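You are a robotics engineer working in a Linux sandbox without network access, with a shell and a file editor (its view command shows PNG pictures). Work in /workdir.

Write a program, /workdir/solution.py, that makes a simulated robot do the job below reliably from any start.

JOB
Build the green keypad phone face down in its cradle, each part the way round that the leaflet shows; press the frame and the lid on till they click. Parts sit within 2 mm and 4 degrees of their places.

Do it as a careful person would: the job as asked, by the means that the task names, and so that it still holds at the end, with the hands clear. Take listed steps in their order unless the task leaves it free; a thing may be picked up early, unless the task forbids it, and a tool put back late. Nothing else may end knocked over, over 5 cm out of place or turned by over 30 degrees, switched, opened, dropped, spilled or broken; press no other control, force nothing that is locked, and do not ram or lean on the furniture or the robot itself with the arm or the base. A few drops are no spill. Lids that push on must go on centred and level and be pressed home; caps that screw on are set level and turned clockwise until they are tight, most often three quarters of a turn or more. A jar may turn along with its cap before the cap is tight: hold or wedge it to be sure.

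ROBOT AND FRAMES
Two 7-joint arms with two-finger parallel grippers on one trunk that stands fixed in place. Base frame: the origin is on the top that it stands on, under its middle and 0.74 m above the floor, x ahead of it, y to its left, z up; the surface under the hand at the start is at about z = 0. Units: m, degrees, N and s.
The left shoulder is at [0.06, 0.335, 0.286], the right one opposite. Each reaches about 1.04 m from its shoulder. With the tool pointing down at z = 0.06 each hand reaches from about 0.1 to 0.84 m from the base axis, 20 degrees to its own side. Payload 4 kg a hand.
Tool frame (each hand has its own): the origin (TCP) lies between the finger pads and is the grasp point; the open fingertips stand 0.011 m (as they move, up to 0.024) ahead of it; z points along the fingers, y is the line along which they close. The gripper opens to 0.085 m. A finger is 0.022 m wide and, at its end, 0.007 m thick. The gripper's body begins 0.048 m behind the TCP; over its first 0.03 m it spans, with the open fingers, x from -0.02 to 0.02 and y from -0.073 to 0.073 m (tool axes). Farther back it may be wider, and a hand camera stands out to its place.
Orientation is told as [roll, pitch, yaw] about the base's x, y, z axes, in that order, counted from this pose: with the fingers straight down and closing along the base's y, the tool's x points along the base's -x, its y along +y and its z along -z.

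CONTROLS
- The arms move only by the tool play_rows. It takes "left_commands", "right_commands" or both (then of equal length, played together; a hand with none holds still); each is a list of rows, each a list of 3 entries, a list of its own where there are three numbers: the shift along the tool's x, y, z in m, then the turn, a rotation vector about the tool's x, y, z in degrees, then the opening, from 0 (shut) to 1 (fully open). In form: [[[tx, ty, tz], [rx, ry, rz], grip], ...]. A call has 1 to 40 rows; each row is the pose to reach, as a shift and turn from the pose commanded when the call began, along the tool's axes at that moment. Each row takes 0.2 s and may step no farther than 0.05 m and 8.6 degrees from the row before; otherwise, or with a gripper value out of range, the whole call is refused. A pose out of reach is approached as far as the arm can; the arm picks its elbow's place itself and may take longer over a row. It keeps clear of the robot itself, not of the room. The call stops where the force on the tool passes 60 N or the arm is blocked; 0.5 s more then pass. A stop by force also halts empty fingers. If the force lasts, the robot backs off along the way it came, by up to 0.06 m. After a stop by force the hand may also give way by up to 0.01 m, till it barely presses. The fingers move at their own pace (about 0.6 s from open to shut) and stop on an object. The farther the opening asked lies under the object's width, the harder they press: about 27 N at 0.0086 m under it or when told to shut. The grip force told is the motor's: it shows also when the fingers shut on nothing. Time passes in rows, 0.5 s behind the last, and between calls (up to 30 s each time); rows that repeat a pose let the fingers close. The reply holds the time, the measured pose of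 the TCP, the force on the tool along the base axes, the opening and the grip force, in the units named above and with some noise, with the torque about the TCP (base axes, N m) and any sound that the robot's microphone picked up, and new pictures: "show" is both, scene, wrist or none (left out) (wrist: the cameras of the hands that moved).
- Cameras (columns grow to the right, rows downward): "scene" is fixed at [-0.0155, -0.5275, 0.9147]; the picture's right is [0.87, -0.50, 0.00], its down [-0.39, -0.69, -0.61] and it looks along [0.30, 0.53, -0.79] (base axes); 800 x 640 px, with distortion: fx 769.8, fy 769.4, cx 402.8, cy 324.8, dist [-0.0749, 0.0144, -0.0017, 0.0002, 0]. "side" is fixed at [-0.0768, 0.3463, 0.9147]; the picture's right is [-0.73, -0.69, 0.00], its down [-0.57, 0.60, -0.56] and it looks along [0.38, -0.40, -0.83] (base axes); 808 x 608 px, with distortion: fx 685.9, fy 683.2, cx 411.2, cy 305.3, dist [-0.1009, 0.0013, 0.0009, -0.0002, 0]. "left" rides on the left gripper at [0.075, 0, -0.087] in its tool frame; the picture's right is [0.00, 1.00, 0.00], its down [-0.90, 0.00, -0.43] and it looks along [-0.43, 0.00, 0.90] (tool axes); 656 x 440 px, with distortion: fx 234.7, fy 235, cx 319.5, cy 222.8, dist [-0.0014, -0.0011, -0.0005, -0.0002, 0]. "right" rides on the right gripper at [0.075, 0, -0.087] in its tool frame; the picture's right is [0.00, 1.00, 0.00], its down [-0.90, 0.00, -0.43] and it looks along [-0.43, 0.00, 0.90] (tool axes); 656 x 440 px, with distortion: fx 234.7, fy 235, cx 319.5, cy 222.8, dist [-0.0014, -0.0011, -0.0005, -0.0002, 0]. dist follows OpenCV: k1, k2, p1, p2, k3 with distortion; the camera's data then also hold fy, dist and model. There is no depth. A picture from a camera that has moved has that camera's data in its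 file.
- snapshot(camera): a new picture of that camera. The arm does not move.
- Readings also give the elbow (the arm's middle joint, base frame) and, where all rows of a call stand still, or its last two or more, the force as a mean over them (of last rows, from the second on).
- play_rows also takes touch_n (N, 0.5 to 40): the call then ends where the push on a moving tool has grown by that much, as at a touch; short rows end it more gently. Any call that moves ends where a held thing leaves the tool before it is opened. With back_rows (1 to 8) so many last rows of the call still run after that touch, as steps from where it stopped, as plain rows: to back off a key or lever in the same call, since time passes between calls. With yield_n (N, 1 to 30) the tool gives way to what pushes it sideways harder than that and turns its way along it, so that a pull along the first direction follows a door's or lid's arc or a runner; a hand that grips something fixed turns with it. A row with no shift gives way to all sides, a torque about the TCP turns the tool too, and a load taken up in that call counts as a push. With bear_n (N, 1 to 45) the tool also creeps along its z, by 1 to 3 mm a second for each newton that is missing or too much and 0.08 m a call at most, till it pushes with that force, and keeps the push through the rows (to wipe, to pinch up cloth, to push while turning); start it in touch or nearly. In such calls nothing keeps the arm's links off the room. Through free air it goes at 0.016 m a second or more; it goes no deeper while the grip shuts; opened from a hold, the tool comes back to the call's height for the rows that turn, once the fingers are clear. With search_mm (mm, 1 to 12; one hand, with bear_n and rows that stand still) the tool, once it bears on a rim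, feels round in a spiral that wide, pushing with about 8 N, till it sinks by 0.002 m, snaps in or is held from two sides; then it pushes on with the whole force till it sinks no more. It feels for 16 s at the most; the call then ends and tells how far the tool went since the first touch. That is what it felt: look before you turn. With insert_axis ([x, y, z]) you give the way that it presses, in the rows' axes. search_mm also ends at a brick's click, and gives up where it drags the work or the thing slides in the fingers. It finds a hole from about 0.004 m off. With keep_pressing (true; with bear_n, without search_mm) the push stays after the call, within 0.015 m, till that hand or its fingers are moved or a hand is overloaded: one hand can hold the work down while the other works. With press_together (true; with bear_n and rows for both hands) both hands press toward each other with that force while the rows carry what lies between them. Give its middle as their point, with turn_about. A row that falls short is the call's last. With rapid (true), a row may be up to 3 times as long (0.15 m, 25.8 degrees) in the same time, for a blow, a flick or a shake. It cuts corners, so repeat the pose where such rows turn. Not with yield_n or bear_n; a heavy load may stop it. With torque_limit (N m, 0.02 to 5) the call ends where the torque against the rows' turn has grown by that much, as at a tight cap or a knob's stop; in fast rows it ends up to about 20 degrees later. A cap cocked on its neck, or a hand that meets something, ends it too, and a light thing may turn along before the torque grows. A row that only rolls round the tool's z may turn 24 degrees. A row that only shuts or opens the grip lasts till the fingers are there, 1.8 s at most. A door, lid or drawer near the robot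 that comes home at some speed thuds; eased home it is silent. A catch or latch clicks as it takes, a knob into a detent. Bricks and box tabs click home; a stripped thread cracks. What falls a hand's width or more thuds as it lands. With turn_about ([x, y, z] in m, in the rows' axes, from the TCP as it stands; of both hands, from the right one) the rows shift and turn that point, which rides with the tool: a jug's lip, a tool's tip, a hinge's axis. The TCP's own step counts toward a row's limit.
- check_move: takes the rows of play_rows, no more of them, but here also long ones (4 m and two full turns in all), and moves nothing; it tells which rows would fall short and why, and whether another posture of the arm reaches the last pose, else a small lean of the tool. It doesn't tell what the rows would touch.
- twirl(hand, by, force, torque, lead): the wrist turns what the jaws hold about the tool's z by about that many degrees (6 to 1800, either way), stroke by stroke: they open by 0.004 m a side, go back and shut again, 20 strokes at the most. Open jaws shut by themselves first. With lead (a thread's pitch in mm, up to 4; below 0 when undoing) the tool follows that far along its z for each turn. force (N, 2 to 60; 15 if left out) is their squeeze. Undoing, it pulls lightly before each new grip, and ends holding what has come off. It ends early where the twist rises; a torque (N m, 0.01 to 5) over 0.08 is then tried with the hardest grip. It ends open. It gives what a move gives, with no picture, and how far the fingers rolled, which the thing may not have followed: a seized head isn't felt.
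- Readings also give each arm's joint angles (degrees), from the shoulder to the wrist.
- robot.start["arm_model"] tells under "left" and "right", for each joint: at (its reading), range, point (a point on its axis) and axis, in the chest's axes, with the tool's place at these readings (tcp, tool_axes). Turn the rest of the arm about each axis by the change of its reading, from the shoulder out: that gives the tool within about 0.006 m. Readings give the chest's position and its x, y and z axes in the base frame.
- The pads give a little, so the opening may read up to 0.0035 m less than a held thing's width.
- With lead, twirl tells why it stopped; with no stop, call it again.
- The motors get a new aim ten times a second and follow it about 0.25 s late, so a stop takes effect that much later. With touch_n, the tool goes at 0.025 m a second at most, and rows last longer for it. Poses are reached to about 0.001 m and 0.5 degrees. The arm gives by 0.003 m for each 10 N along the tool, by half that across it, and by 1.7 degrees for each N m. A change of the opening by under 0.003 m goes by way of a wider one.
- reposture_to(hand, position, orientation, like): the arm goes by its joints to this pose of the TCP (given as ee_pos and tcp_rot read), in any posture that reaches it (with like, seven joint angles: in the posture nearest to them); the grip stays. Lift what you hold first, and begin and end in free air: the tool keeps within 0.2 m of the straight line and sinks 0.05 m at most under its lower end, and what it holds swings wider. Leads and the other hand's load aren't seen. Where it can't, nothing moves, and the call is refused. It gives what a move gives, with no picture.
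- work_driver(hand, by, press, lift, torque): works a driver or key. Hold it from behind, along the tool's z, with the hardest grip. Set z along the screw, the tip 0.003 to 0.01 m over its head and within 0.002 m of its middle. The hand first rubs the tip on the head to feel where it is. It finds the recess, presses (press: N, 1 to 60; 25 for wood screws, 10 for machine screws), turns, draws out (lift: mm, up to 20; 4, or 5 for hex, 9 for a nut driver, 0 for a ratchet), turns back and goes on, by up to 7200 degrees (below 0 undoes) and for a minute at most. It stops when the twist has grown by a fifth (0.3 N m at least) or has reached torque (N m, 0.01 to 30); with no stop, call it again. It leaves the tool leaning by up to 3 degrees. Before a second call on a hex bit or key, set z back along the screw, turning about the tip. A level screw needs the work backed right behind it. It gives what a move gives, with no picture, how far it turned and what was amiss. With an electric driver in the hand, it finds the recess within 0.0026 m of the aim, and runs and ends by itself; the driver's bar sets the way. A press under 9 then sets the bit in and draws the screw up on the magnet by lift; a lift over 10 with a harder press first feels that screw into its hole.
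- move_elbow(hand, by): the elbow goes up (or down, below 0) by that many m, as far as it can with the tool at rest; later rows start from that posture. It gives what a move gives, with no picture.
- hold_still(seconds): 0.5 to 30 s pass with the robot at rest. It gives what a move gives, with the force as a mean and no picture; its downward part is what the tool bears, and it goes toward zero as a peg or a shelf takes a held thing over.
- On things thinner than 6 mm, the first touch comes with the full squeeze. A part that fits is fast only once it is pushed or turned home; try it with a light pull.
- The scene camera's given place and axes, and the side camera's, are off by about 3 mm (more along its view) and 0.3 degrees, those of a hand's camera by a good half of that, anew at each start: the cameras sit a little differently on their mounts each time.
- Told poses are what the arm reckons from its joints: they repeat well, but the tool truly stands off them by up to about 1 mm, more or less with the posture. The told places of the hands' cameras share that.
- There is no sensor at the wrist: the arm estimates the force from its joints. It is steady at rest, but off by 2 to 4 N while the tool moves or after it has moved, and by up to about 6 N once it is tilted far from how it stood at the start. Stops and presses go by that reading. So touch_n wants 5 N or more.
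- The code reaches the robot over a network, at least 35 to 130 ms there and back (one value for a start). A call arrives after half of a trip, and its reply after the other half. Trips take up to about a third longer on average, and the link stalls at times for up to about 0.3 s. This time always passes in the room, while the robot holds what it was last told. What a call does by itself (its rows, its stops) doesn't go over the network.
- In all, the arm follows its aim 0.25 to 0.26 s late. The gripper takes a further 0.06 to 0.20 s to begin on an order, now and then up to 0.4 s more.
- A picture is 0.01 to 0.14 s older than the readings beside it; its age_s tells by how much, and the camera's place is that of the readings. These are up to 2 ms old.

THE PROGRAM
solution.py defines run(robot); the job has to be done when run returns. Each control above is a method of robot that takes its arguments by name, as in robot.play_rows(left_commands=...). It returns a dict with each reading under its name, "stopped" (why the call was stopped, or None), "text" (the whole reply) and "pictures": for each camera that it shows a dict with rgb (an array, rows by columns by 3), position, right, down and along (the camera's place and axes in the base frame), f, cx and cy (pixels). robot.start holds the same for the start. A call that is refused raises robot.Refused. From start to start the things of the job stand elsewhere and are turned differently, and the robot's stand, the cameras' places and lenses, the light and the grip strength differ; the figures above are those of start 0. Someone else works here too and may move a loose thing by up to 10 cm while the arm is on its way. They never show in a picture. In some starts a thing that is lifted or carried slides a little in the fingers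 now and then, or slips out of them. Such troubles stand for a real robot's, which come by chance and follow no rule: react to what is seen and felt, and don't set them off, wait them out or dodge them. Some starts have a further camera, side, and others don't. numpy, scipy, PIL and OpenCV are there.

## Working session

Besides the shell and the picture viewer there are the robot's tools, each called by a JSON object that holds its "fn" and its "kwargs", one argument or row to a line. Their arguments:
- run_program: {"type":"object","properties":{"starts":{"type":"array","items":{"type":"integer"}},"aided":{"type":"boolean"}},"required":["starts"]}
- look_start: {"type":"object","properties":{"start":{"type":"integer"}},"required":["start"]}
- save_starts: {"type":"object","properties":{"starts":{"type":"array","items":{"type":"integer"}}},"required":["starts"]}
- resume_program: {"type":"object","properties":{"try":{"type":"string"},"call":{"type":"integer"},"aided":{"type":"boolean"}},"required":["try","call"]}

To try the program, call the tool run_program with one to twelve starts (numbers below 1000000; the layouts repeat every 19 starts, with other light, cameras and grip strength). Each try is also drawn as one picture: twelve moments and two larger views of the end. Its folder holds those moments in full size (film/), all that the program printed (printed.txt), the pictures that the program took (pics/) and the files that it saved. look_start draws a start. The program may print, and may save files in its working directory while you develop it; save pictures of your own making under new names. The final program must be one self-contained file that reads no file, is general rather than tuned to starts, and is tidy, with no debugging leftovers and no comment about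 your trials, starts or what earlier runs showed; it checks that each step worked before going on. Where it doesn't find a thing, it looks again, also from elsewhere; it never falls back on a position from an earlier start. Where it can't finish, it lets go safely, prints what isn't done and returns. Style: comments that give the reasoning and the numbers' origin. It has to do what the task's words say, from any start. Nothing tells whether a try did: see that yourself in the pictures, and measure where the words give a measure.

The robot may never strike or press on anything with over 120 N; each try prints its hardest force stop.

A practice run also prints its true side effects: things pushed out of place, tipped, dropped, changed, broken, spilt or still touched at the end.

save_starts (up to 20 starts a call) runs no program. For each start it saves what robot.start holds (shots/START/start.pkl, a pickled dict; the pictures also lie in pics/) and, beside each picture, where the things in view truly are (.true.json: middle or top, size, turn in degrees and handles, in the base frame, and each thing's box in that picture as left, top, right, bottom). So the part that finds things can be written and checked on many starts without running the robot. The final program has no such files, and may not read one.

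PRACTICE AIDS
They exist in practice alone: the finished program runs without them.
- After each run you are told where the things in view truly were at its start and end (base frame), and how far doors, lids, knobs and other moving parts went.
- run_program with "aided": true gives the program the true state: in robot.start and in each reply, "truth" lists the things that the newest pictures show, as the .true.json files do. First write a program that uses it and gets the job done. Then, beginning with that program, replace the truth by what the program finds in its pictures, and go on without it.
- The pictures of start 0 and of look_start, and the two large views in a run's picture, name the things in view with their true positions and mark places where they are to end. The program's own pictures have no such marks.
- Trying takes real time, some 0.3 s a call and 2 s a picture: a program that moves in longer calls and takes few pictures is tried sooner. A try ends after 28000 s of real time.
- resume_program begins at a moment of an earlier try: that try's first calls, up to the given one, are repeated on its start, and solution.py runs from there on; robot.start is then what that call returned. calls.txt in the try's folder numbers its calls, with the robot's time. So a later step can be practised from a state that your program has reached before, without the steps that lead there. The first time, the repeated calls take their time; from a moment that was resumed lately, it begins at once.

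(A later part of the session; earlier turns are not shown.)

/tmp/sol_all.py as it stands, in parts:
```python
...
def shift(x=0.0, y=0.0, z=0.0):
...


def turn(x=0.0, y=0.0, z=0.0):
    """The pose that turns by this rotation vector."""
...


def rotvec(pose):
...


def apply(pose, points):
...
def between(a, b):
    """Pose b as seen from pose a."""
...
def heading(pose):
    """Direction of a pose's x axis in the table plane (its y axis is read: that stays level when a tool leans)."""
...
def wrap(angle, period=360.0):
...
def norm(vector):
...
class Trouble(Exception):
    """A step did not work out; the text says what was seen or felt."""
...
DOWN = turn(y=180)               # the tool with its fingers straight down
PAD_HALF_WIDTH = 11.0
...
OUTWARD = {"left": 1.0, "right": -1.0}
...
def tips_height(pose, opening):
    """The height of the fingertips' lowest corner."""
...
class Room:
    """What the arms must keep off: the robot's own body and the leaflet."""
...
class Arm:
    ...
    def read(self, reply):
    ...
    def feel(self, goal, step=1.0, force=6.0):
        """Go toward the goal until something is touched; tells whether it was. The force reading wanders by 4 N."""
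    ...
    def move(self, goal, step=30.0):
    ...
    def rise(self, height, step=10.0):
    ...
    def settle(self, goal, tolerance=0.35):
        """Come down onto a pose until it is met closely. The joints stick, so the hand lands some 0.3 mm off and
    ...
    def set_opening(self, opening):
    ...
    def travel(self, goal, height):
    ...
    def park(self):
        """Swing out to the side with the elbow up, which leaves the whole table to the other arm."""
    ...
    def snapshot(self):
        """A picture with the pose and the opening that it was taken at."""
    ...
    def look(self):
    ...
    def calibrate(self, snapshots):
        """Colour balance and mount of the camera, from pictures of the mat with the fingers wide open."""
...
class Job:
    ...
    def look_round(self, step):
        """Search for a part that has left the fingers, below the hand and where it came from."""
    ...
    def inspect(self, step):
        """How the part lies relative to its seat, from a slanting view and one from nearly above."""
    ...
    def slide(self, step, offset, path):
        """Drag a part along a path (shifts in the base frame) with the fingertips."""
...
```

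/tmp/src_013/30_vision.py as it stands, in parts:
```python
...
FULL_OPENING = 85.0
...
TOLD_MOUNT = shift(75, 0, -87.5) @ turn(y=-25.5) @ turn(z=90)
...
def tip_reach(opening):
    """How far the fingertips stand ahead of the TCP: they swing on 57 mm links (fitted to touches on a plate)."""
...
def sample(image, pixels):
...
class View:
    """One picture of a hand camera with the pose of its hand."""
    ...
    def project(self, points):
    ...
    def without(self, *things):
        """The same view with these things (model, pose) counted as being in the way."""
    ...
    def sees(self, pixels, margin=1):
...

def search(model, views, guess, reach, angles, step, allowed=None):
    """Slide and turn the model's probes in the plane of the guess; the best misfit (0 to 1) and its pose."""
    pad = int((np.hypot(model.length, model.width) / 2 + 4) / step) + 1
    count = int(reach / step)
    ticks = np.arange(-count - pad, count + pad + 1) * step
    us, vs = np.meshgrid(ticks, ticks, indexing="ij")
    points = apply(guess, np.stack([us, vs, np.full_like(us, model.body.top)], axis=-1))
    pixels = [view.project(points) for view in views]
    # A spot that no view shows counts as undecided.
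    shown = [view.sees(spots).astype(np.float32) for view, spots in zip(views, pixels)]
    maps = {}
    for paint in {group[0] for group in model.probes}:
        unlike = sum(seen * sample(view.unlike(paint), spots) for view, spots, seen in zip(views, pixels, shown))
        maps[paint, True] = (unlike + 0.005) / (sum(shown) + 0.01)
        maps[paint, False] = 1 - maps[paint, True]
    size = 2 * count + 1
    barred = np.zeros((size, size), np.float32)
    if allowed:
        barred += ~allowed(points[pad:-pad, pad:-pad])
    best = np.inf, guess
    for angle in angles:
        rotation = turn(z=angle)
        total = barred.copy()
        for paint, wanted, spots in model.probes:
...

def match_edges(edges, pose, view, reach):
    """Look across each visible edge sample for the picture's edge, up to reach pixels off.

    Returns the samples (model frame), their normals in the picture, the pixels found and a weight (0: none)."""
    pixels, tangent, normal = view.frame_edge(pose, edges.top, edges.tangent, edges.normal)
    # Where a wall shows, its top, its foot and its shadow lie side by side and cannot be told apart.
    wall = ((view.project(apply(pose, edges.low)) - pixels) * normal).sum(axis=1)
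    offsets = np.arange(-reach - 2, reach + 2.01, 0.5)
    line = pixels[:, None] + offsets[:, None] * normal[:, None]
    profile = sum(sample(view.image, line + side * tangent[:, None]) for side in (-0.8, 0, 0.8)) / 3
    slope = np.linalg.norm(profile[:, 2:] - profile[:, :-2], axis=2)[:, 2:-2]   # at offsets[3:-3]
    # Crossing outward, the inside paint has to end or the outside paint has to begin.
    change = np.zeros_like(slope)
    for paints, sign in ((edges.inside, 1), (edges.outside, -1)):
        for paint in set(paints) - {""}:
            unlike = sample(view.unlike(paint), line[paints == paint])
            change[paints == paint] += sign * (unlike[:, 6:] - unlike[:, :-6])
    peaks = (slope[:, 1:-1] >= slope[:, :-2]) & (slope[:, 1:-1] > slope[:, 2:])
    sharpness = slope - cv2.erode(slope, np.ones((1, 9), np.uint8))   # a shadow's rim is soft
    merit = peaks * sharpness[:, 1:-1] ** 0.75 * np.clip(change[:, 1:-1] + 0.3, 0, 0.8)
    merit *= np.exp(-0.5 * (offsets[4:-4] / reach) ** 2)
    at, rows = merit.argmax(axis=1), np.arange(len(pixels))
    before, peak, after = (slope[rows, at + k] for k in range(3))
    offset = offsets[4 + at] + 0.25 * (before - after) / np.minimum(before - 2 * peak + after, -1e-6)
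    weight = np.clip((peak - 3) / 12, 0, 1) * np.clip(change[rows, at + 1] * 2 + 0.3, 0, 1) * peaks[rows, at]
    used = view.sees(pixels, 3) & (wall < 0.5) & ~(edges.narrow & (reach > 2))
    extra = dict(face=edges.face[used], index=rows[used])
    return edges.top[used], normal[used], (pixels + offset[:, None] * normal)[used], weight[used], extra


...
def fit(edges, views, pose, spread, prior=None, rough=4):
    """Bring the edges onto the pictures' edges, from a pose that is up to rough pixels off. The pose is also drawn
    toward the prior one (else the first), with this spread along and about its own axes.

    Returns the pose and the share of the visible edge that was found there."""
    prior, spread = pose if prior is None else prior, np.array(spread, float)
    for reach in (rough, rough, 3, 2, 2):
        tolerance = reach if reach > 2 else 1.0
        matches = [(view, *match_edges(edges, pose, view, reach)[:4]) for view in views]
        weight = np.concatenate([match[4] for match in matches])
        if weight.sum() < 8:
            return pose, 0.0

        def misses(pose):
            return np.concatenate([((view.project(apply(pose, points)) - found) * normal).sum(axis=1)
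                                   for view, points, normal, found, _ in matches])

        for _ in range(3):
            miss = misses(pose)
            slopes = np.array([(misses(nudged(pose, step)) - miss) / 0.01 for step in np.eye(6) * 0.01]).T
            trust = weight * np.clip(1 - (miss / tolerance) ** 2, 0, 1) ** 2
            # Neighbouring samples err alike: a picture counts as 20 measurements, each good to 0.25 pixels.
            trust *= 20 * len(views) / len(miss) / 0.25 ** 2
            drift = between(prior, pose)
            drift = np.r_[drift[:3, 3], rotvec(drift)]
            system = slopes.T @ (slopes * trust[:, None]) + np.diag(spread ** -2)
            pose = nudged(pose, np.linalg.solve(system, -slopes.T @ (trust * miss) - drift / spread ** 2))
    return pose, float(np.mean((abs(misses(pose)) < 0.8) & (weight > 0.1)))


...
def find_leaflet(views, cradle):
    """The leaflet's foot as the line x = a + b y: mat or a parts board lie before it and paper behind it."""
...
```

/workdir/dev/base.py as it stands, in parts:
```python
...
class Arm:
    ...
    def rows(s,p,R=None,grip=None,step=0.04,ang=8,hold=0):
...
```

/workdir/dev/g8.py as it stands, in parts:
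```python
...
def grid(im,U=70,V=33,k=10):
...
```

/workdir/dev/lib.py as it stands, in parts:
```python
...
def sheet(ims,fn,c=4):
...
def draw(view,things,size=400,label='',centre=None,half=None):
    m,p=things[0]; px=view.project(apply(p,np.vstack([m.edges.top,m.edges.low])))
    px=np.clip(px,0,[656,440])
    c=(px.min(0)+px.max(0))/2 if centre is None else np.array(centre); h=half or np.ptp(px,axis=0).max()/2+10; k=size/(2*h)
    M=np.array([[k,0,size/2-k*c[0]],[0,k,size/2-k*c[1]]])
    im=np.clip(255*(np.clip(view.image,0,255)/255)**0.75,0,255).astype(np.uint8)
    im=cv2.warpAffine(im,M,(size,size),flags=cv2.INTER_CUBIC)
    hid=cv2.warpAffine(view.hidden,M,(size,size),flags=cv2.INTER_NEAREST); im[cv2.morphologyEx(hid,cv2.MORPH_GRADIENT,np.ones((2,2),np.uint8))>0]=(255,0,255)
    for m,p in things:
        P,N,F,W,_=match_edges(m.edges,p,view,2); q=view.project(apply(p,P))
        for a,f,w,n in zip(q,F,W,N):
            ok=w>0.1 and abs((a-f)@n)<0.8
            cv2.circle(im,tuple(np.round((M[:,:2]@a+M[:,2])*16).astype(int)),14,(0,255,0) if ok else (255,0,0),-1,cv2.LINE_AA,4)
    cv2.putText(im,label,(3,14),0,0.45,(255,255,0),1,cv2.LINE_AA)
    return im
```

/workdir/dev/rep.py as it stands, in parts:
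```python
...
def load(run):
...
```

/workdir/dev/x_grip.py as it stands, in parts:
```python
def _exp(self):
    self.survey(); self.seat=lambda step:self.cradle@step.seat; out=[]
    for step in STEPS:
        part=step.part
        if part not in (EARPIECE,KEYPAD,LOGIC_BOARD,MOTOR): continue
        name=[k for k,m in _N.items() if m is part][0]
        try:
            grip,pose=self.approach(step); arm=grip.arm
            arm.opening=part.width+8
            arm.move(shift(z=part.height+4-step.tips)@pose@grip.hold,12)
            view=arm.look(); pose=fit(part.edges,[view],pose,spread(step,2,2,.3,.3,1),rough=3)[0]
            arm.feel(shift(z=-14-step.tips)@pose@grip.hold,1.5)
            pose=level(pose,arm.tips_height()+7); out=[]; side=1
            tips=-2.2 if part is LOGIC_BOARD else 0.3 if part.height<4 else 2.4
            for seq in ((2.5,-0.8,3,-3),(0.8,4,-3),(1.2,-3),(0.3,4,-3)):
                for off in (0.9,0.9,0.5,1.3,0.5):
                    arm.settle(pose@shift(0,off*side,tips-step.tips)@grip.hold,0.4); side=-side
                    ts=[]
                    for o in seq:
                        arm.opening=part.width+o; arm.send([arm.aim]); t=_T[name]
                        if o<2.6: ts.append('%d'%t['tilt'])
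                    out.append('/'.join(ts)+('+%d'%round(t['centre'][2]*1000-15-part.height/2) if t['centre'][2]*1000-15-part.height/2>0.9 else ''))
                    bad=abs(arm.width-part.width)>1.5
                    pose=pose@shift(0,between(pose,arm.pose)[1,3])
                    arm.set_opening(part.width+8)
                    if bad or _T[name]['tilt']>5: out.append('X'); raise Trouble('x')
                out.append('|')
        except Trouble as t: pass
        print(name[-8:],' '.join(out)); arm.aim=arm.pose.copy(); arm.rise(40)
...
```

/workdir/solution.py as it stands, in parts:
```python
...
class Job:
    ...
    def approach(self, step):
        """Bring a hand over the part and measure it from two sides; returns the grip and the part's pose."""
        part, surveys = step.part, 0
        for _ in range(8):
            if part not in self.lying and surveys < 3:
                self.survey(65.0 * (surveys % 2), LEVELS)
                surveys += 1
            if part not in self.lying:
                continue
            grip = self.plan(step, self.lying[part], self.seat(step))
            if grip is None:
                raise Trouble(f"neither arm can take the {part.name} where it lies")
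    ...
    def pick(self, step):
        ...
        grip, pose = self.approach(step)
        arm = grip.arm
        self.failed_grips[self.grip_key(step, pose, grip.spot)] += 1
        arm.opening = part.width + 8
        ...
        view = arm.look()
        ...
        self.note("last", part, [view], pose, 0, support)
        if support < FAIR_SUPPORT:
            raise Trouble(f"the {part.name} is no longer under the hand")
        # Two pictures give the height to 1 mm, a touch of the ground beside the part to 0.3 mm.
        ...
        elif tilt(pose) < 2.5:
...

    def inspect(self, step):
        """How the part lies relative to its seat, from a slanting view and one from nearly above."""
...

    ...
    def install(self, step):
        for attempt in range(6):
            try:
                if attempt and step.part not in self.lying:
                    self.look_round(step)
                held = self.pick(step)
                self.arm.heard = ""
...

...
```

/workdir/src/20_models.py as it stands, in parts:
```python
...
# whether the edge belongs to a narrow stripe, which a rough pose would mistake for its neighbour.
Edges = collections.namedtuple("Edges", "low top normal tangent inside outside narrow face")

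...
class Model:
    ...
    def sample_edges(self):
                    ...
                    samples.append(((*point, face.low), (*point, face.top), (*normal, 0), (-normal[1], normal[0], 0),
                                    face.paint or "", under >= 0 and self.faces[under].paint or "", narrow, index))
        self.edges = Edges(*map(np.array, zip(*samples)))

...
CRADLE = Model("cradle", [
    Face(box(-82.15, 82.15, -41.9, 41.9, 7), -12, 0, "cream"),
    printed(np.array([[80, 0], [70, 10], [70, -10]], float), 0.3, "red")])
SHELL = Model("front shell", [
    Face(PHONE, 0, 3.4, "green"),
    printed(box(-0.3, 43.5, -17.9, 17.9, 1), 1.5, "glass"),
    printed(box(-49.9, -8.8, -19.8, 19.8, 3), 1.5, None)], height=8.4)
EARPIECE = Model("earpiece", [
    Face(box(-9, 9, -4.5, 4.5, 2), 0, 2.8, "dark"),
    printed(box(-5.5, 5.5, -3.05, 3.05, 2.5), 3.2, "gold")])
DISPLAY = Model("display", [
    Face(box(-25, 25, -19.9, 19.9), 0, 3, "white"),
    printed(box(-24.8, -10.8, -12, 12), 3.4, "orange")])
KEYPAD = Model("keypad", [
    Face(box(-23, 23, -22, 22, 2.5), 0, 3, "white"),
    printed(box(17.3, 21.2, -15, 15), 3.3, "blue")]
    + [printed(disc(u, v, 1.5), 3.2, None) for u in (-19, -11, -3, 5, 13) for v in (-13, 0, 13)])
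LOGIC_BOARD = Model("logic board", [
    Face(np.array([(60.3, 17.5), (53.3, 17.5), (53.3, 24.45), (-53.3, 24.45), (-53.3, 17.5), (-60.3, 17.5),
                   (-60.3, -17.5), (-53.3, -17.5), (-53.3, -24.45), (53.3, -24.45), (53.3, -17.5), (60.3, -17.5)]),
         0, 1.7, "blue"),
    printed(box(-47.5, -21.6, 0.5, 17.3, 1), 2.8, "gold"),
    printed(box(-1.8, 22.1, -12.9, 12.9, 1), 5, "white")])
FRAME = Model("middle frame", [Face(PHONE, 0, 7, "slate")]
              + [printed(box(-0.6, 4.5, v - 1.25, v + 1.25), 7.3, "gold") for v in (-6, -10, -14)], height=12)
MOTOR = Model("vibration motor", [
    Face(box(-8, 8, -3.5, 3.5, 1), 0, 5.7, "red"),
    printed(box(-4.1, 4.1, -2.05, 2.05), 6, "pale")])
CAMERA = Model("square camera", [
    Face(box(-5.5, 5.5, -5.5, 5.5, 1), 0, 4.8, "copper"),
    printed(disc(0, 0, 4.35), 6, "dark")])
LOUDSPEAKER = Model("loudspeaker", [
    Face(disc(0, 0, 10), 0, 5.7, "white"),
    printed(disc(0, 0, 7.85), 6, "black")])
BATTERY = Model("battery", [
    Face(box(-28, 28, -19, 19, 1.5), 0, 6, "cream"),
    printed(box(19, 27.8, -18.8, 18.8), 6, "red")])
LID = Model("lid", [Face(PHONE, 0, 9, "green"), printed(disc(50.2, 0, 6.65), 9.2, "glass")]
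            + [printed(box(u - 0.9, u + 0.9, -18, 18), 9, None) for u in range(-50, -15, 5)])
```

View /workdir/out/a.png

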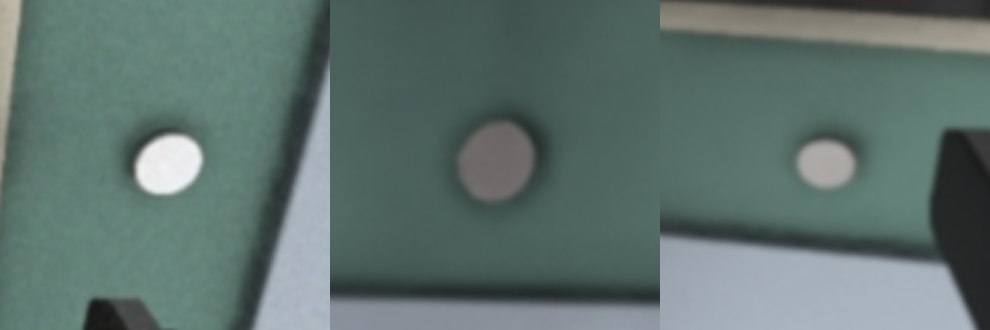

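```bash
cd /workdir && cp -r src src_v1 && python - <<'EOF'
p='src/30_vision.py'; s=open(p).read()
def rep(a,b):
    global s
    assert s.count(a)==1,a
    s=s.replace(a,b)
rep('''def search(model, views, guess, reach, angles, step, allowed=None):
    """Slide and turn the model's probes in the plane of the guess; the best misfit (0 to 1) and its pose."""
    pad = int((np.hypot(model.length, model.width) / 2 + 4) / step) + 1
    count = int(reach / step)
    ticks = np.arange(-count - pad, count + pad + 1) * step
    us, vs = np.meshgrid(ticks, ticks, indexing="ij")
    points = apply(guess, np.stack([us, vs, np.full_like(us, model.body.top)], axis=-1))
    pixels = [view.project(points) for view in views]
    # A spot that no view shows counts as undecided.
    shown = [view.sees(spots).astype(np.float32) for view, spots in zip(views, pixels)]
    maps = {}
    for paint in {group[0] for group in model.probes}:
        unlike = sum(seen * sample(view.unlike(paint), spots) for view, spots, seen in zip(views, pixels, shown))
        maps[paint, True] = (unlike + 0.005) / (sum(shown) + 0.01)
        maps[paint, False] = 1 - maps[paint, True]
''','''def grid(pose, count, step):
    """Points in a pose's xy plane, count steps each way from its origin."""
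    ticks = np.arange(-count, count + 1) * step
    us, vs = np.meshgrid(ticks, ticks, indexing="ij")
    return apply(pose, np.stack([us, vs, np.zeros_like(us)], axis=-1))


def paint_maps(views, points, paints):
    """How unlike each paint the points look, as a mean over the views that show them; 0.5 where none does."""
    pixels = [view.project(points) for view in views]
    shown = [view.sees(spots).astype(np.float32) for view, spots in zip(views, pixels)]
    return {paint: (sum(seen * sample(view.unlike(paint), spots) for view, spots, seen in zip(views, pixels, shown))
                    + 0.005) / (sum(shown) + 0.01) for paint in paints}


def search(model, views, guess, reach, angles, step, allowed=None):
    """Slide and turn the model's probes in the plane of the guess; the best misfit (0 to 1) and its pose."""
    pad = int((np.hypot(model.length, model.width) / 2 + 4) / step) + 1
    count = int(reach / step)
    points = grid(guess @ shift(z=model.body.top), count + pad, step)
    maps = {}
    for paint, unlike in paint_maps(views, points, {group[0] for group in model.probes}).items():
        maps[paint, True], maps[paint, False] = unlike, 1 - unlike
''')
rep('''def match_edges(''','''def find_patches(model, view, guess, reach, step):
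    """Patches of a small part's body paint, such as it shows lying on its back or side, in the plane of the guess.

    Returns the pose of each (its y along the longer side) and that side's length."""
    count = int(reach / step)
    unlike = paint_maps([view], grid(guess, count, step), [model.body.paint])[model.body.paint]
    mask = cv2.morphologyEx((unlike < 0.4).astype(np.uint8), cv2.MORPH_OPEN, np.ones((int(1.5 / step) + 1,) * 2))
    patches = []
    for contour in cv2.findContours(mask.T.copy(), cv2.RETR_EXTERNAL, cv2.CHAIN_APPROX_NONE)[0]:
        middle, sides, angle = cv2.minAreaRect(contour)
        short, long = np.sort(sides) * step + step
        solid = cv2.contourArea(cv2.convexHull(contour)) > 0.6 * sides[0] * sides[1]
        # Its outline is no smaller than its smallest face and, seen at a slant, not much over its largest.
        if solid and 0.7 * model.width < long < 1.3 * model.length + 4 and 2 < short < model.width + model.height + 2:
            place = shift(*(np.array(middle) - count) * step) @ turn(z=angle + 90 * (sides[0] > sides[1]))
            patches.append((guess @ place, long))
    return patches


def match_edges(''')
rep('''    extra = dict(face=edges.face[used], index=rows[used])
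    return edges.top[used], normal[used], (pixels + offset[:, None] * normal)[used], weight[used], extra
''','''    return edges.top[used], normal[used], (pixels + offset[:, None] * normal)[used], weight[used]
''')
rep("*match_edges(edges, pose, view, reach)[:4])","*match_edges(edges, pose, view, reach))")
open(p,'w').write(s)
p='src/20_models.py'; s=open(p).read()
rep('outside narrow face")','outside narrow")')
rep('or "", narrow, index))','or "", narrow))')
open(p,'w').write(s)
p='dev/lib.py'; s=open(p).read()
rep("P,N,F,W,_=match","P,N,F,W=match")
open(p,'w').write(s)
EOF
cat > src/50_task.py <<'EOF'


# ------------------------------------------------------------------ the leaflet's steps

# A handle is a place midway between two opposite walls, at the height for the fingertips, with its y across them.
# depth: how much of the walls' height the pads then cover; cost: how much worse it is than the part's best handle.
Handle = collections.namedtuple("Handle", "place width depth cost")
# base: what the part sits in; seat: where, in the base's frame; rim: how far the guides round the seat stand over it;
# symmetry: the turn after which it looks and fits the same (0: round); pad: a flat spot (u, z) to press on.
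Step = collections.namedtuple("Step", "part base seat rim handles symmetry pad")
# turned: by how much the part's frame is turned within its symmetry; hold: the tool in that frame.
Grip = collections.namedtuple("Grip", "arm turned handle hold")


def walls(width, tips, top, spots, turned=0, middle=0.0):
    """Handles at these spots along two walls, which face across the part or, turned by 90 degrees, along it."""
    return [Handle(shift(middle, 0, tips) @ turn(z=turned) @ shift(spot), width, top - tips, abs(spot) / 2 + turned / 6)
            for spot in spots]


def sides(part, tips):
    """Handles on a part's own walls. All but the first are for a part that has fallen beside or onto something."""
    spots = (0, 7, -7) if part.small else (0, 12, -12) if part.length < 60 else (0, 18, -18, 36, -36)
    handles = walls(part.width, tips, part.body.top, spots)
    if part.width < part.length < 60:
        handles += walls(part.length, tips, part.body.top, spots, 90)
    return handles


# The logic board is only 1.7 mm thick, so it is taken by the metal can on its back.
BY_THE_CAN = walls(25.8, 2.2, 5, [0], 0, 10.15) + walls(23.9, 2.2, 5, [0], 90, 10.15)

# Each seat is the middle of the play (about 0.5 mm each way) that the part has in its guides.
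STEPS = [
    Step(SHELL, CRADLE, shift(), 4.0, sides(SHELL, 1.0), 360, (22, 1.5)),
    Step(EARPIECE, SHELL, shift(55, 0, 1.5) @ turn(z=90), 3.0, sides(EARPIECE, 0.3), 180, (0, 3)),
    Step(DISPLAY, SHELL, shift(21.5, 0, 1.5), 3.0, sides(DISPLAY, 0.3), 360, (0, 3)),
    Step(KEYPAD, SHELL, shift(-29.9, 0, 1.5), 3.0, sides(KEYPAD, 0.3), 360, (0, 3)),
    Step(LOGIC_BOARD, SHELL, shift(-0.2, 0, 4.5), 4.0, BY_THE_CAN, 360, (10, 5)),
    Step(FRAME, SHELL, shift(0, 0, 4.5), 4.0, sides(FRAME, 2.0), 360, (-12, 7)),
    Step(MOTOR, FRAME, shift(26.1, -15, 7), 2.0, sides(MOTOR, 2.4), 180, (0, 6)),
    Step(CAMERA, FRAME, shift(49.8, 0, 7), 2.0, sides(CAMERA, 2.4), 90, (0, 6)),
    Step(LOUDSPEAKER, FRAME, shift(26, 8, 7), 2.0, sides(LOUDSPEAKER, 2.4), 0, (0, 6)),
    Step(BATTERY, FRAME, shift(-22.2, 0, 7), 3.0, sides(BATTERY, 2.0), 360, (0, 6)),
    Step(LID, FRAME, shift(0, 0, 7), 7.0, sides(LID, 3.0), 360, (0, 9))]
CLICKING = (FRAME, LID)
SHELL_WALL = 4.5

CRADLE_LEVEL, STAND_LEVEL, STAND_HEIGHT = 12.0, 15.0, 7.0   # a part's stand is 7 mm high, on a board of 8 mm
LEVELS = (0.0, 8.0, 15.0, 22.0)                             # mat, board, stand or cradle, the phone's frame
LOOK_HEIGHT = 35.0    # over a grip, for the close pictures
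CARRY_HEIGHT = 38.0   # of fingertips and load: the open phone, the tallest thing on the way, is 30 mm high
GOOD_MISFIT, FAIR_MISFIT, FAIR_SUPPORT = 0.28, 0.4, 0.55   # a part in plain view has a misfit under 0.25
# The farthest that the hand can lean each way, 25 mm clear of the mat. Together they make a quarter turn.
TURNING_LEANS = (52, -38)


def level(pose, z=None):
    """The pose laid flat, at its own height or another."""
    return shift(pose[0, 3], pose[1, 3], pose[2, 3] if z is None else z) @ turn(z=heading(pose))


def tilt(pose):
    return np.degrees(np.arccos(min(abs(pose[2, 2]), 1.0)))


def apart(a, b):
    """The distance between two poses in the table plane."""
    return norm(a[:2, 3] - b[:2, 3])


def holding(handle, lean, flip):
    """The tool in a part's frame, leaning about the line along which it closes, its camera to one end or the other."""
    tool = turn(y=lean) @ turn(z=flip) @ DOWN
    # A leaning pad touches the part in a triangle at its lower corner; the triangle's middle goes to the handle.
    lower, reach = -np.sign(round(tool[2, 0], 6)), tip_reach(handle.width)
    inset = handle.depth / (3 * abs(np.tan(np.radians(lean))) + 1e-6)
    contact, corner = apply(tool, [(lower * max(PAD_HALF_WIDTH - inset, 0), 0, reach),
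                                   (lower * PAD_HALF_WIDTH, 0, reach)])
    return handle.place @ shift(-contact[0], 0, -corner[2]) @ tool


def angles_for(step, span=360):
    span = min(span, step.symmetry)
    return np.arange(-span / 2, span / 2 + 0.1, 7.5 if step.part.small else 4)


def spread(step, u, v, z, lean, yaw):
    """A spread for fit. A small part's lean does not show in a picture, nor a round one's yaw."""
    lean = min(lean, 0.3) if step.part.small else lean
    return u, v, z, lean, lean, yaw if step.symmetry else 0.01


def shows(part, support):
    """Whether enough of a part's edges were found. Half of the black earpiece's may be lost in shadow."""
    return support > (0.4 if part is EARPIECE else FAIR_SUPPORT)


def covers(model, pose, points, margin):
    local = apply(np.linalg.inv(pose), points)
    return (abs(local[..., 0]) < model.length / 2 + margin) & (abs(local[..., 1]) < model.width / 2 + margin)


def underside(part, pose):
    """The height of a part's lowest corner."""
    return apply(pose, [(*point, 0) for point in part.body.outline])[:, 2].min()


# ------------------------------------------------------------------ the job

class Job:
    def __init__(self, robot):
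        self.room = Room()
        self.arms = {side: Arm(robot, side, self.room) for side in OUTWARD}
        self.arm = None                          # the one at work; the other is parked
        self.views = []                          # of the whole table, from the last survey
        self.cradle = None                       # as last seen
        self.built = {CRADLE: np.eye(4)}         # what is in place, in the cradle's frame
        self.lying = {}                          # the loose parts, as last seen
        self.mistaken = []                       # spots where a close look did not show the part that is sought
        self.failed_grips = collections.Counter()
        self.clearing = None                     # an arm and a spot where it can turn a part over

    def use(self, arm):
        for other in self.arms.values():
            if other is not arm:
                other.park()
        self.arm = arm

    def seat(self, step):
        return self.cradle @ self.built[step.base] @ step.seat

    def note(self, *args):
        pass

    # ---- finding

    def survey(self, offset=0.0):
        """Pictures of the whole table, 130 mm apart so that each spot is clear of the fingers in one of them.
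        Each hand is rolled toward the trunk to take in the space beside it."""
        self.views = []
        for arm in sorted(self.arms.values(), key=lambda arm: (arm is not self.arm, arm.side == "left")):
            self.use(arm)
            outward, snapshots = OUTWARD[arm.side], []
            arm.opening = FULL_OPENING
            for y in {"left": (360, 230, 100), "right": (-480, -350, -220, -90)}[arm.side]:
                arm.travel(shift(340, y - offset * outward, 125) @ turn(y=10) @ turn(z=90 * outward) @ DOWN, 125)
                snapshots.append(arm.snapshot())
            if arm.gain is None:
                arm.calibrate(snapshots)
            self.views += [View(*snapshot, arm.mount, arm.gain) for snapshot in snapshots]

    def take_stock(self):
        """Find the cradle, the leaflet and the parts as they are laid out."""
        for offset in (0.0, 65.0, 30.0):
            self.survey(offset)
            misfit, self.cradle = search(CRADLE, self.views, shift(300, 0, CRADLE_LEVEL), 240,
                                         np.arange(-180, 180, 4), 3.0)
            if misfit < FAIR_MISFIT:
                break
        else:
            raise Trouble("the cradle is not to be seen")
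        self.room.leaflet_foot = find_leaflet(self.views, self.cradle)[1:]
        # Large parts first: they are the surer finds, and their details must not pass for small parts.
        for step in sorted(STEPS, key=lambda step: (step.part is LID, -step.part.length)):
            misfit, pose = self.search_table(step, [3.0 if step.part in CLICKING else STAND_LEVEL], self.lying)
            if misfit < FAIR_MISFIT:
                self.lying[step.part] = pose

    def free_for(self, part, others):
        """Where a part can be: before the leaflet, short of the neighbouring workplaces and not within the others."""
        def allowed(points):
            x, y = points[..., 0], points[..., 1]
            a, b = self.room.leaflet_foot
            free = (0 < x) & (x < a + b * y) & (-600 < y - self.cradle[1, 3]) & (y - self.cradle[1, 3] < 420)
            for other, pose in others.items():
                if other is not part:
                    free &= ~covers(other, pose, points, 0)
            for pose in self.mistaken:
                free &= np.hypot(x - pose[0, 3], y - pose[1, 3]) > 15
            return free
        return allowed

    def search_table(self, step, levels, others):
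        """The best misfit and pose of a part, face up, in the survey. A large one may lie across two pictures."""
        part = step.part
        areas = [([view], view.camera[1, 3], 260) for view in self.views] + [(self.views, -60, 480)] * (not part.small)
        misfit, pose = min((search(part, views, shift(270, y, z), reach, angles_for(step), 1.25 if part.small else 2.5,
                                   self.free_for(part, others)) for views, y, reach in areas for z in levels),
                           key=lambda find: find[0])
        self.note("survey", part, [], pose, misfit, 0)
        return misfit, pose

    def seek(self, step, last_seen):
        """The likeliest place in the survey for a part that has got lost, or None. It may lie on anything, and a
        small one on any of its faces."""
        part = step.part
        misfit, pose = self.search_table(step, LEVELS, {})
        if misfit > GOOD_MISFIT and part.small:
            allowed = self.free_for(part, self.lying)
            spots = [spot for view in self.views
                     for spot, _ in find_patches(part, view, shift(270, view.camera[1, 3], 10), 260, 1.0)
                     if allowed(spot[:3, 3])]
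            if spots:   # it will have fallen on its way to the cradle
                return min(spots, key=lambda spot: apart(spot, last_seen) + apart(spot, self.cradle))
        return pose if misfit < FAIR_MISFIT + 0.1 else None

    def measure(self, step, views, guess, reach, span):
        """The pose of a part that lies face up in these close views, or None."""
        part = step.part
        allowed = self.free_for(part, self.lying if reach > 20 else {})
        misfit, pose = min((search(part, views, level(guess, z), reach, angles_for(step, span),
                                   0.7 if part.small else 1.5, allowed) for z in range(0, 32, 4)),
                           key=lambda find: find[0])
        pose, support = fit(part.edges, views, pose, spread(step, 5, 5, 5, 4, 5), rough=4 if part.small else 8)
        self.note("measure", part, views, pose, misfit, support)
        return pose if misfit < FAIR_MISFIT and shows(part, support) else None

    def sight_base(self, step, views, poses):
        """Renew the poses of the cradle and of the step's base from views that show the part at these poses.

        The arm's reckoning is off by a millimetre or two, differently in each posture; that drops out when seat and
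        part are taken from the same pictures."""
        def clear_of(parts):
            things = [(part, self.cradle @ self.built[part]) for part in parts]
            return [view.without((step.part, pose), *things) for view, pose in zip(views, poses)]

        order = list(self.built)
        clear, known = clear_of(order[1:]), level(self.cradle, CRADLE_LEVEL)
        pose, support = fit(CRADLE.edges, clear, self.cradle, (4, 4, 2, 0.25, 0.25, 2), known, rough=7)
        if support < 0.75:
            start = search(CRADLE, clear, known, 12, np.arange(-4, 5), 1.0)[1]
            pose, support = fit(CRADLE.edges, clear, start, (4, 4, 2, 0.25, 0.25, 2), known, rough=7)
        self.note("cradle", CRADLE, clear, pose, 0, support)
        if support < 0.6:
            raise Trouble("the cradle does not show clearly")
        self.cradle = pose
        if step.base is not CRADLE:   # the phone has some play in the cradle
            clear = clear_of(order[order.index(step.base) + 1:])
            pose, support = fit(step.base.edges, clear, self.cradle @ self.built[step.base],
                                (0.4, 0.4, 0.01, 0.01, 0.01, 0.3), rough=3)
            self.note("base", step.base, clear, pose, 0, support)
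            if support > 0.7:
                self.built[step.base] = between(self.cradle, pose)

    # ---- picking

    def plan(self, step, pose, goal):
        """The best grip that an arm can take at the part's pose and bring to the goal. Costs count like degrees."""
        options = []
        for turned, handle in itertools.product(np.arange(0, 360, step.symmetry or 30), step.handles):
            start = pose @ turn(z=turned)
            place = start @ handle.place
            # Where the fingers close along a slope, the lower one meets the ground before it is beside the part.
            cost = (handle.cost + 120 * abs(place[2, 1]) + 25 * self.failed_grips[self.grip_key(step, place)]
                    + abs(wrap(heading(start) - heading(goal))) / 10)
            leans = [0] if step.part.small and norm(handle.place[:2, 3]) else range(-40, 41, 10)
            for arm, flip, lean in itertools.product(self.arms.values(), (180, 0), leans):
                # Upright fingers hold best, and the camera sees best from the upper side of a lean.
                awkward = abs(lean) * (2 if step.part.height < 6.5 else 1) + 15 * (lean * (flip - 90) > 0)
                options.append((cost + awkward + 3 * (flip == 0) + 4 * (arm is not self.arm),
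                                arm, turned, handle, lean, flip))
        best, least = None, np.inf
        for cost, arm, turned, handle, lean, flip in sorted(options, key=lambda option: option[0]):
            if cost >= least:
                break
            hold = holding(handle, lean, flip)
            margin = min(self.room.margin(arm.side, shift(z=z) @ place @ hold)
                         for place in (pose @ turn(z=turned), goal) for z in (0, LOOK_HEIGHT))
            cost += 3 * max(0, 12 - margin)
            if margin > 0 and cost < least:
                best, least = Grip(arm, turned, handle, hold), cost
        if best is None:
            raise Trouble(f"neither arm can take the {step.part.name} where it lies")
        return best

    @staticmethod
    def grip_key(step, place):
        """What tells grips apart that put the fingers down in different places."""
        return step.part, *np.round(place[:2, 3] / 7), round(heading(place) / 30) % 6

    def approach(self, step):
        """Bring a hand over the part, face up, and measure it from two sides; returns the grip and the part's pose."""
        part, offsets = step.part, [0.0, 65.0, 30.0]
        guess, leads = self.cradle, 0
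        self.mistaken = []
        for _ in range(16):
            if part not in self.lying:
                if not leads:   # a new survey, from other spots, after three leads or where there is none
                    if not offsets:
                        break
                    self.survey(offsets.pop(0))
                    leads = 3
                lead = self.seek(step, self.last_seen.get(part, self.cradle))
                leads = 0 if lead is None else leads - 1
                if lead is None:
                    continue
                self.lying[part] = lead
            grip = self.plan(step, self.lying[part], self.seat(step))
            arm, guess = grip.arm, self.lying.pop(part) @ turn(z=grip.turned)
            self.use(arm)
            arm.opening = FULL_OPENING
            over = shift(z=LOOK_HEIGHT) @ guess @ grip.hold
            beside = max((over @ shift(y=y) for y in (50, -50)), key=lambda pose: self.room.margin(arm.side, pose))
            views = []
            for stop in (beside, over):
                arm.travel(stop, CARRY_HEIGHT + 30 if stop is beside else 0)
                views.append(arm.look())
            pose = self.measure(step, views, guess, 16, 45)
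            if pose is not None and apart(guess, pose) < 10 and norm(rotvec(between(guess, pose))) < 12:
                self.lying[part] = self.last_seen[part] = pose
                return grip, pose
            if pose is None:   # someone may have moved it by up to 100 mm
                pose = self.measure(step, views[1:], guess, 110, 360)
            if pose is None and part.small:
                pose = self.right(step, guess)
                leads = leads if pose is None else 0
            if pose is None:
                self.mistaken.append(guess)
            else:
                self.lying[part] = self.last_seen[part] = pose
        raise Trouble(f"the {part.name} is not to be found")

    def see_held(self, step, view, held, just_gripped=False):
        """The held part in the tool's frame. The pads fix its place across them and its yaw.

        The camera rides along, so a shift along the pads and one along the fingers look much alike. Closing may lift
        a part by a millimetre or two and does not shift it; later on, a larger change has to be a slide."""
        def loose(along, up):
            roll, pitch = (0.3, 0.3) if part.small else (2.0, 2.0)
            return (along, 0.4, up, roll, pitch, 0.3) if abs(held[1, 1]) > 0.7 else (0.4, along, up, pitch, roll, 0.3)

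        part, start = step.part, view.tool @ held
        pose, support = fit(part.edges, [view], start, loose(0.3, 1.5) if just_gripped else loose(0.6, 0.5))
        if support < FAIR_SUPPORT or abs(between(start, pose)[2, 3]) > 2.5:
            pose, support = fit(part.edges, [view], search(part, [view], start, 12, [0], 0.7)[1], loose(3, 0.5))
        self.note("held", part, [view], pose, 0, support)
        # Between the fingers a small part may lie in shade too deep to show its edges.
        return between(view.tool, pose) if support > FAIR_SUPPORT else held

    def pick(self, step):
        """Take the part up; returns its pose in the tool's frame."""
        part = step.part
        grip, pose = self.approach(step)
        arm, handle = grip.arm, grip.handle
        key = self.grip_key(step, pose @ handle.place)
        self.failed_grips[key] += 1
        arm.opening = handle.width + 8
        arm.move(pose @ shift(z=part.height + 4 - handle.place[2, 3]) @ grip.hold, 12)
        view = arm.look()
        pose, support = fit(part.edges, [view], pose, spread(step, 2, 2, 0.3, 0.3, 1), rough=3)
        self.note("last", part, [view], pose, 0, support)
        if not shows(part, support):
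            raise Trouble(f"the {part.name} is no longer under the hand")
        # Two pictures give the height to 1 mm, a touch beside the walls to 0.3 mm: the fingertips come down on the
        # part's own ground, on the board under its stand, or beside the can on the logic board.
        floors = [part.body.top] if part is LOGIC_BOARD else [0, -STAND_HEIGHT]
        arm.feel(pose @ shift(z=floors[-1] - 7 - handle.place[2, 3]) @ grip.hold, 1.5)
        floor = tips_height(between(pose, arm.pose), arm.width)
        self.note("ground", part, [], pose, floor, 0)
        if covers(SHELL, self.cradle, pose[:3, 3], 0):   # there the fingers may have gone down past its base
            floor = max(floor, min(0, self.seat(step)[2, 3] - pose[2, 3]))
        elif tilt(pose) < 2.5 or part is LOGIC_BOARD:
            for height in floors:
                if abs(floor - height) < 3:
                    pose, floor = pose @ shift(z=floor - height), height
                    pose = fit(part.edges, [view], pose, spread(step, 2, 2, 0.01, 0.3, 1))[0]
        if floor > handle.place[2, 3] + handle.depth - 1.2:
            raise Trouble(f"the fingers met something on the way down to the {part.name}")
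        arm.settle(pose @ shift(z=max(0, floor + 0.5 - handle.place[2, 3])) @ grip.hold, 0.45)
        # Fingers that shut in one go flick a light part up when one of them meets it first. So they first push it to
        # the middle without clamping it; 3 mm under its width then squeeze with about 10 N.
        arm.set_opening(handle.width + 1.2)
        arm.set_opening(handle.width - 3)
        self.note("closed", part, [], pose, arm.width, arm.squeeze)
        if abs(arm.width - handle.width) > 1.5 or not arm.holds():
            raise Trouble(f"the fingers closed to {arm.width:.1f} mm on the {part.name}")
        # Closing centres the part and squares it to the pads; its height and its place along the pads stay.
        x, _, z = between(arm.pose, pose @ grip.hold)[:3, 3]
        held = shift(x, 0, z) @ np.linalg.inv(grip.hold)
        del self.lying[part]
        arm.rise(max(12, CARRY_HEIGHT - underside(part, pose)), 5)
        self.failed_grips[key] -= 1
        return self.see_held(step, arm.look(), held, just_gripped=True)

    # ---- turning a small part face up

    def find_clearing(self):
        """An arm and a spot of bare mat, with a heading, where that arm can lean its hand both ways."""
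        self.survey()
        points = grid(level(self.cradle, 0), 75, 4.0)
        bare = (paint_maps(self.views, points, ["mat"])["mat"] < 0.45) & self.free_for(None, {})(points)
        space = cv2.distanceTransform(np.pad(bare, 1).astype(np.uint8), cv2.DIST_L2, 5)[1:-1:5, 1:-1:5] * 4
        holds = [holding(walls(15, 0.3, 6, [0])[0], lean, 0) for lean in (0, *TURNING_LEANS)]
        options = []
        for index in np.argsort(space, axis=None)[-25:]:
            for arm, angle in itertools.product(self.arms.values(), range(0, 360, 30)):
                spot = shift(*points[::5, ::5].reshape(-1, 3)[index]) @ turn(z=angle)
                margin = min(self.room.margin(arm.side, shift(z=20) @ spot @ hold) for hold in holds)
                options.append((min(space.flat[index], 60) + 2 * min(margin, 15), margin > 0, arm, spot))
        return max(options, key=lambda option: (option[1], option[0]))[2:]

    def outline(self, step, guess):
        """Pose and length of a tumbled part near the guess, or None. From straight above its height doesn't matter."""
        arm, found = self.arm, None
        for _ in range(2):
            poses = [shift(*guess[:2, 3], guess[2, 3] + 45) @ turn(z=heading(arm.aim) + angle) @ DOWN
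                     @ shift(-TOLD_MOUNT[0, 3]) for angle in (0, 45, -45, 90, -90, 135, -135, 180)]
            arm.travel(max(poses, key=lambda pose: min(self.room.margin(arm.side, pose), 8)), CARRY_HEIGHT + 15)
            view = arm.look()
            patches = find_patches(step.part, view, level(guess) @ shift(z=4), 40, 0.4)
            if not patches:
                return None
            pose, length = min(patches, key=lambda patch: apart(patch[0], guess))
            found, guess, moved = (level(pose, guess[2, 3]), length), level(pose, guess[2, 3]), apart(pose, guess)
            self.note("outline", step.part, [view], guess, length, moved)
            if moved < 8:
                break
        return found

    def right(self, step, guess):
        """Bring a small part that lies on its back or side a quarter turn on, or first to a spot with room for that.
        Returns where it is then, or None if it isn't near the guess.

        All turns go the same way about the part's long level axis, so its face is up after three at the most."""
        found = self.outline(step, guess)
        if found is None:
            return None
        pose, length = found
        print(f"The {step.part.name} does not lie face up.")
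        if self.clearing is None:
            self.clearing = self.find_clearing()
        arm, clearing = self.clearing
        pose = pose @ turn(z=180 * (abs(wrap(heading(pose) - heading(clearing))) > 90))
        # The pad's corner goes 2 mm past the part's middle, which shortens its fall when it is let go.
        handle = walls(length, 0.3, 13, [0])[0]
        first, second = (holding(handle, lean, 0) for lean in TURNING_LEANS)
        if apart(pose, clearing) > 30 or self.room.margin(arm.side, level(pose, 20) @ first) < 0:
            grip = self.plan(step._replace(handles=walls(length, 0.3, 6, (0, 7, -7)), symmetry=180), pose, clearing)
            arm, handle, first, second = grip.arm, grip.handle, grip.hold, grip.hold
            pose = pose @ turn(z=grip.turned)
        else:
            pose = level(pose, 0)
        self.lying[step.part] = pose
        key = self.grip_key(step, pose @ handle.place)
        self.failed_grips[key] += 1
        self.use(arm)
        arm.opening = 1.1 * length + 8
        arm.travel(shift(z=25) @ pose @ first, CARRY_HEIGHT + 30)
        arm.feel(level(pose, -5) @ first, 1.5)
        arm.rise(1.0)
        while arm.squeeze < 8 and arm.opening > 0:
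            arm.set_opening(max(0.0, arm.opening - 3.5))
        self.note("grabbed", step.part, [], pose, arm.width, arm.squeeze)
        if not arm.holds():
            raise Trouble(f"the fingers missed the tumbled {step.part.name}")
        del self.lying[step.part]
        arm.rise(max(10, CARRY_HEIGHT - tips_height(arm.pose, arm.width)), 5)
        self.failed_grips[key] -= 1
        over = shift(z=CARRY_HEIGHT) @ clearing
        arm.travel(over @ first, 0)
        arm.move(over @ second)
        arm.move(shift(z=15) @ clearing @ second, 10)
        arm.feel(shift(z=-5) @ clearing @ second)
        arm.rise(0.7)
        arm.set_opening(arm.width + 4)
        arm.rise(CARRY_HEIGHT)
        self.note("turned", step.part, [], clearing, first is not second, 0)
        return clearing

    # ---- placing

    def place(self, step, held):
        part, arm = step.part, self.arm
        width, over = arm.width, shift(z=step.rim + 10) @ self.seat(step) @ np.linalg.inv(held)
        lowest = min(tips_height(over, width), underside(part, over @ held))
        arm.travel(over, over[2, 3] + CARRY_HEIGHT - lowest)
        for again in (True, False):
            if not arm.holds():
                raise Trouble(f"the {part.name} has left the fingers")
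            view = arm.look()
            held = self.see_held(step, view, held)
            self.sight_base(step, [view], [view.tool @ held])
            goal = self.seat(step) @ np.linalg.inv(held)
            if again:
                arm.move(shift(z=step.rim + 3) @ goal)
        # Thin parts sink below the shell's wall. Fingers that open on that wall would drag the shell out of the
        # cradle, so they stay 0.8 mm over it and the part falls the last 3 mm into its guides.
        fall = (self.cradle[2, 3] + SHELL_WALL + 0.8 - tips_height(goal, width)) * (step.base is SHELL)
        arm.settle(shift(z=fall if fall > 0 else step.rim + 0.8) @ goal)
        self.note("over", part, [], arm.pose @ held, 0, 0)
        if fall <= 0:
            arm.feel(shift(z=-5) @ goal)   # the arm gives 0.3 mm a newton, so a touch is felt 2 mm past the contact
        self.note("down", part, [], arm.pose @ held, arm.pose[2, 3] - goal[2, 3], fall)
        arm.set_opening(width + 2.5)
        arm.rise(part.height + 3, 3)

EOF
python - <<'EOF'
old=open('/workdir/src_v1/50_task.py').read()
tail=old[old.index("    def inspect(self, step):"):]
def rep(a,b):
    global tail
    assert tail.count(a)==1,a
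    tail=tail.replace(a,b)
rep("""        if support < FAIR_SUPPORT:
            raise Trouble(f"the {part.name} is not to be seen""","""        if not shows(part, support):
            self.lying[part] = seat
            raise Trouble(f"the {part.name} is not to be seen""")
rep("""                if attempt and step.part not in self.lying:
                    self.look_round(step)
""","")
rep("for attempt in range(6)","for _ in range(8)")
rep("        self.survey()\n        for step","        self.take_stock()\n        for step")
s=open('/workdir/src/50_task.py').read()+tail
s=s.replace("        self.mistaken = []                       #","        self.last_seen = {}                      # where each was before it was taken up\n        self.mistaken = []                       #")
s=s.replace("        guess, leads = self.cradle, 0\n        self.mistaken = []\n","        self.mistaken, leads = [], 0\n")
open('/workdir/src/50_task.py','w').write(s)
EOF
./mk.sh; rm -f out/a.png; cat > dev/q2.py <<'EOF'
from rep import *
class FakeArm:
    def __init__(s,side): s.side=side
def fake(run,first=0):
    L,V=load(run); j=Job.__new__(Job); j.room=Room(); j.arms={s:FakeArm(s) for s in OUTWARD}; j.arm=j.arms['left']
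    j.views=[view(V,i) for i in range(len(V)) if V[i][4] is not None and not np.allclose(V[i][3],TOLD_MOUNT) and abs(V[i][1][2,3]-125)<3][first:first+7]
    e=[e for e in L if e['kind']=='note' and e['tag']=='measure'][0]; j.cradle=e['cradle']; j.mistaken=[]; j.lying={}; j.survey=lambda *a:None
    j.room.leaflet_foot=find_leaflet(j.views,j.cradle)[1:]; j.failed_grips=collections.Counter()
    return j,L,V
if __name__=='__main__':
  ims=[]
  for run in ('018_start9','018_start2','018_start3','014_start5'):
    j,L,V=fake(run); t=time.time(); arm,spot=j.find_clearing(); print(run,arm.side,spot[:3,3],heading(spot),time.time()-t)
    holds=[holding(walls(15,.3,6,[0])[0],l,0) for l in (0,52,-38)]; print([j.room.margin(arm.side,spot@h) for h in holds])
    pts=grid(level(j.cradle,0),75,4.0); m=paint_maps(j.views,pts,['mat'])['mat']; im=cv2.resize((np.dstack([1-m]*3)*255).astype(np.uint8),None,fx=2,fy=2)
    q=apply(np.linalg.inv(level(j.cradle,0)),spot[:3,3])/4+75; cv2.circle(im,(int(q[1]*2),int(q[0]*2)),6,(255,0,0),-1); ims.append(im[::-1,::-1])
    for part in (EARPIECE,MOTOR,CAMERA,LOUDSPEAKER):
        al=j.free_for(part,{}); print('  ',part.name,[tuple(np.round(s[:2,3]).astype(int).tolist()) for v in j.views for s,l in find_patches(part,v,shift(270,v.camera[1,3],10),260,1.0) if al(s[:3,3])][:14])
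  sheet(ims,'out/a.png',4)
  j,L,V=fake('018_start9',7); al=j.free_for(LOUDSPEAKER,{})
  print([(np.round(s[:2,3]).tolist(),round(l)) for v in j.views for s,l in find_patches(LOUDSPEAKER,v,shift(270,v.camera[1,3],10),260,1.0) if al(s[:3,3])])
EOF
python dev/q2.py
```

```text
1385 solution.py
018_start9 left [111.0 -129.0 0.0] -0.0 0.8786242008209229
[31.664993653155562, 5.447545587218926, 0.4756120168857336]
   earpiece [(114, -336), (254, -352), (264, -355), (392, -390), (353, -431), (13, -660), (267, -296), (218, -354), (256, -358), (263, -353), (262, -294), (252, -309), (258, -355), (218, -356)]
   vibration motor [(209, -354), (201, -358), (213, -359), (214, -365), (426, -69)]
   square camera [(256, -353), (360, -256), (208, -303), (258, -356), (358, -259), (256, -362), (358, -263), (239, 108), (240, 95), (251, 96)]
   loudspeaker [(254, -300), (255, -359), (253, -307), (254, -365), (425, 244), (406, 244), (342, 244), (340, 237), (213, 138), (405, 98), (405, 232), (297, 202), (405, 95), (213, 5)]
018_start2 left [128.0 -122.0 0.0] -0.0 0.8685834407806396
[31.664993653155562, 5.447545587218926, 0.4756120168857336]
   earpiece [(298, -211), (260, -114), (249, -118), (233, -124), (287, -152), (301, -205), (292, -211), (259, -219), (283, -149), (235, -172), (296, -206), (253, -219), (292, -219), (304, 483)]
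   vibration motor [(249, -220), (253, -222), (242, -227), (248, -230), (426, 81)]
   square camera [(294, -209), (230, -169), (294, -210), (178, 42), (258, -110), (250, -113), (232, -175), (295, -213), (223, 204)]
   loudspeaker [(274, -155), (289, -216), (17, -324), (235, -101), (274, -162), (293, -217), (247, -239), (401, 388), (229, 380), (372, 251), (373, 257), (373, 264)]
018_start3 left [111.0 -119.0 0.0] 29.999999999999996 0.862201452255249
[21.40738382067768, 5.447545587218926, 0.4756120168857336]
   earpiece [(102, -361), (446, -512), (435, -512), (364, -512), (462, -514), (444, -515), (414, -514), (142, -516), (67, -328), (91, -353), (278, -114), (271, -170), (260, -172), (312, -189)]
   vibration motor [(208, -168), (218, -169), (426, 81), (270, -40)]
   square camera [(218, -110), (262, -171), (414, -66), (263, -176)]
   loudspeaker [(75, -339), (265, -113), (211, -217), (266, -120), (259, -183), (394, 374), (359, 211), (359, 216), (204, 166)]
014_start5 left [108.0 -178.0 0.0] -0.0 0.8178677558898926
[31.664993653155562, 5.447545587218926, 0.4756120168857336]
   earpiece [(260, -237), (228, -238), (270, -239), (277, -181), (222, -236), (268, -238), (262, -244), (272, -179), (225, -183), (220, -236), (264, -239), (260, -253), (352, 393), (316, 387)]
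   vibration motor [(215, -236), (214, -241), (425, -18), (215, -245), (426, -19)]
   square camera [(262, -238), (269, -132), (329, -150), (218, -183), (262, -244), (267, -112), (328, -153), (261, -248)]
   loudspeaker [(67, -614), (264, -186), (261, -245), (18, -41), (264, -192), (210, -254), (261, -250), (229, 284), (389, 278), (336, 164), (336, 171)]
[([219.0, 249.0], 25), ([476.0, 236.0], 20), ([226.0, 235.0], 29), ([338.0, 238.0], 15), ([213.0, 94.0], 19), ([404.0, 232.0], 26), ([213.0, 33.0], 15), ([213.0, -36.0], 18), ([368.0, -161.0], 19), ([367.0, -158.0], 20)]
```

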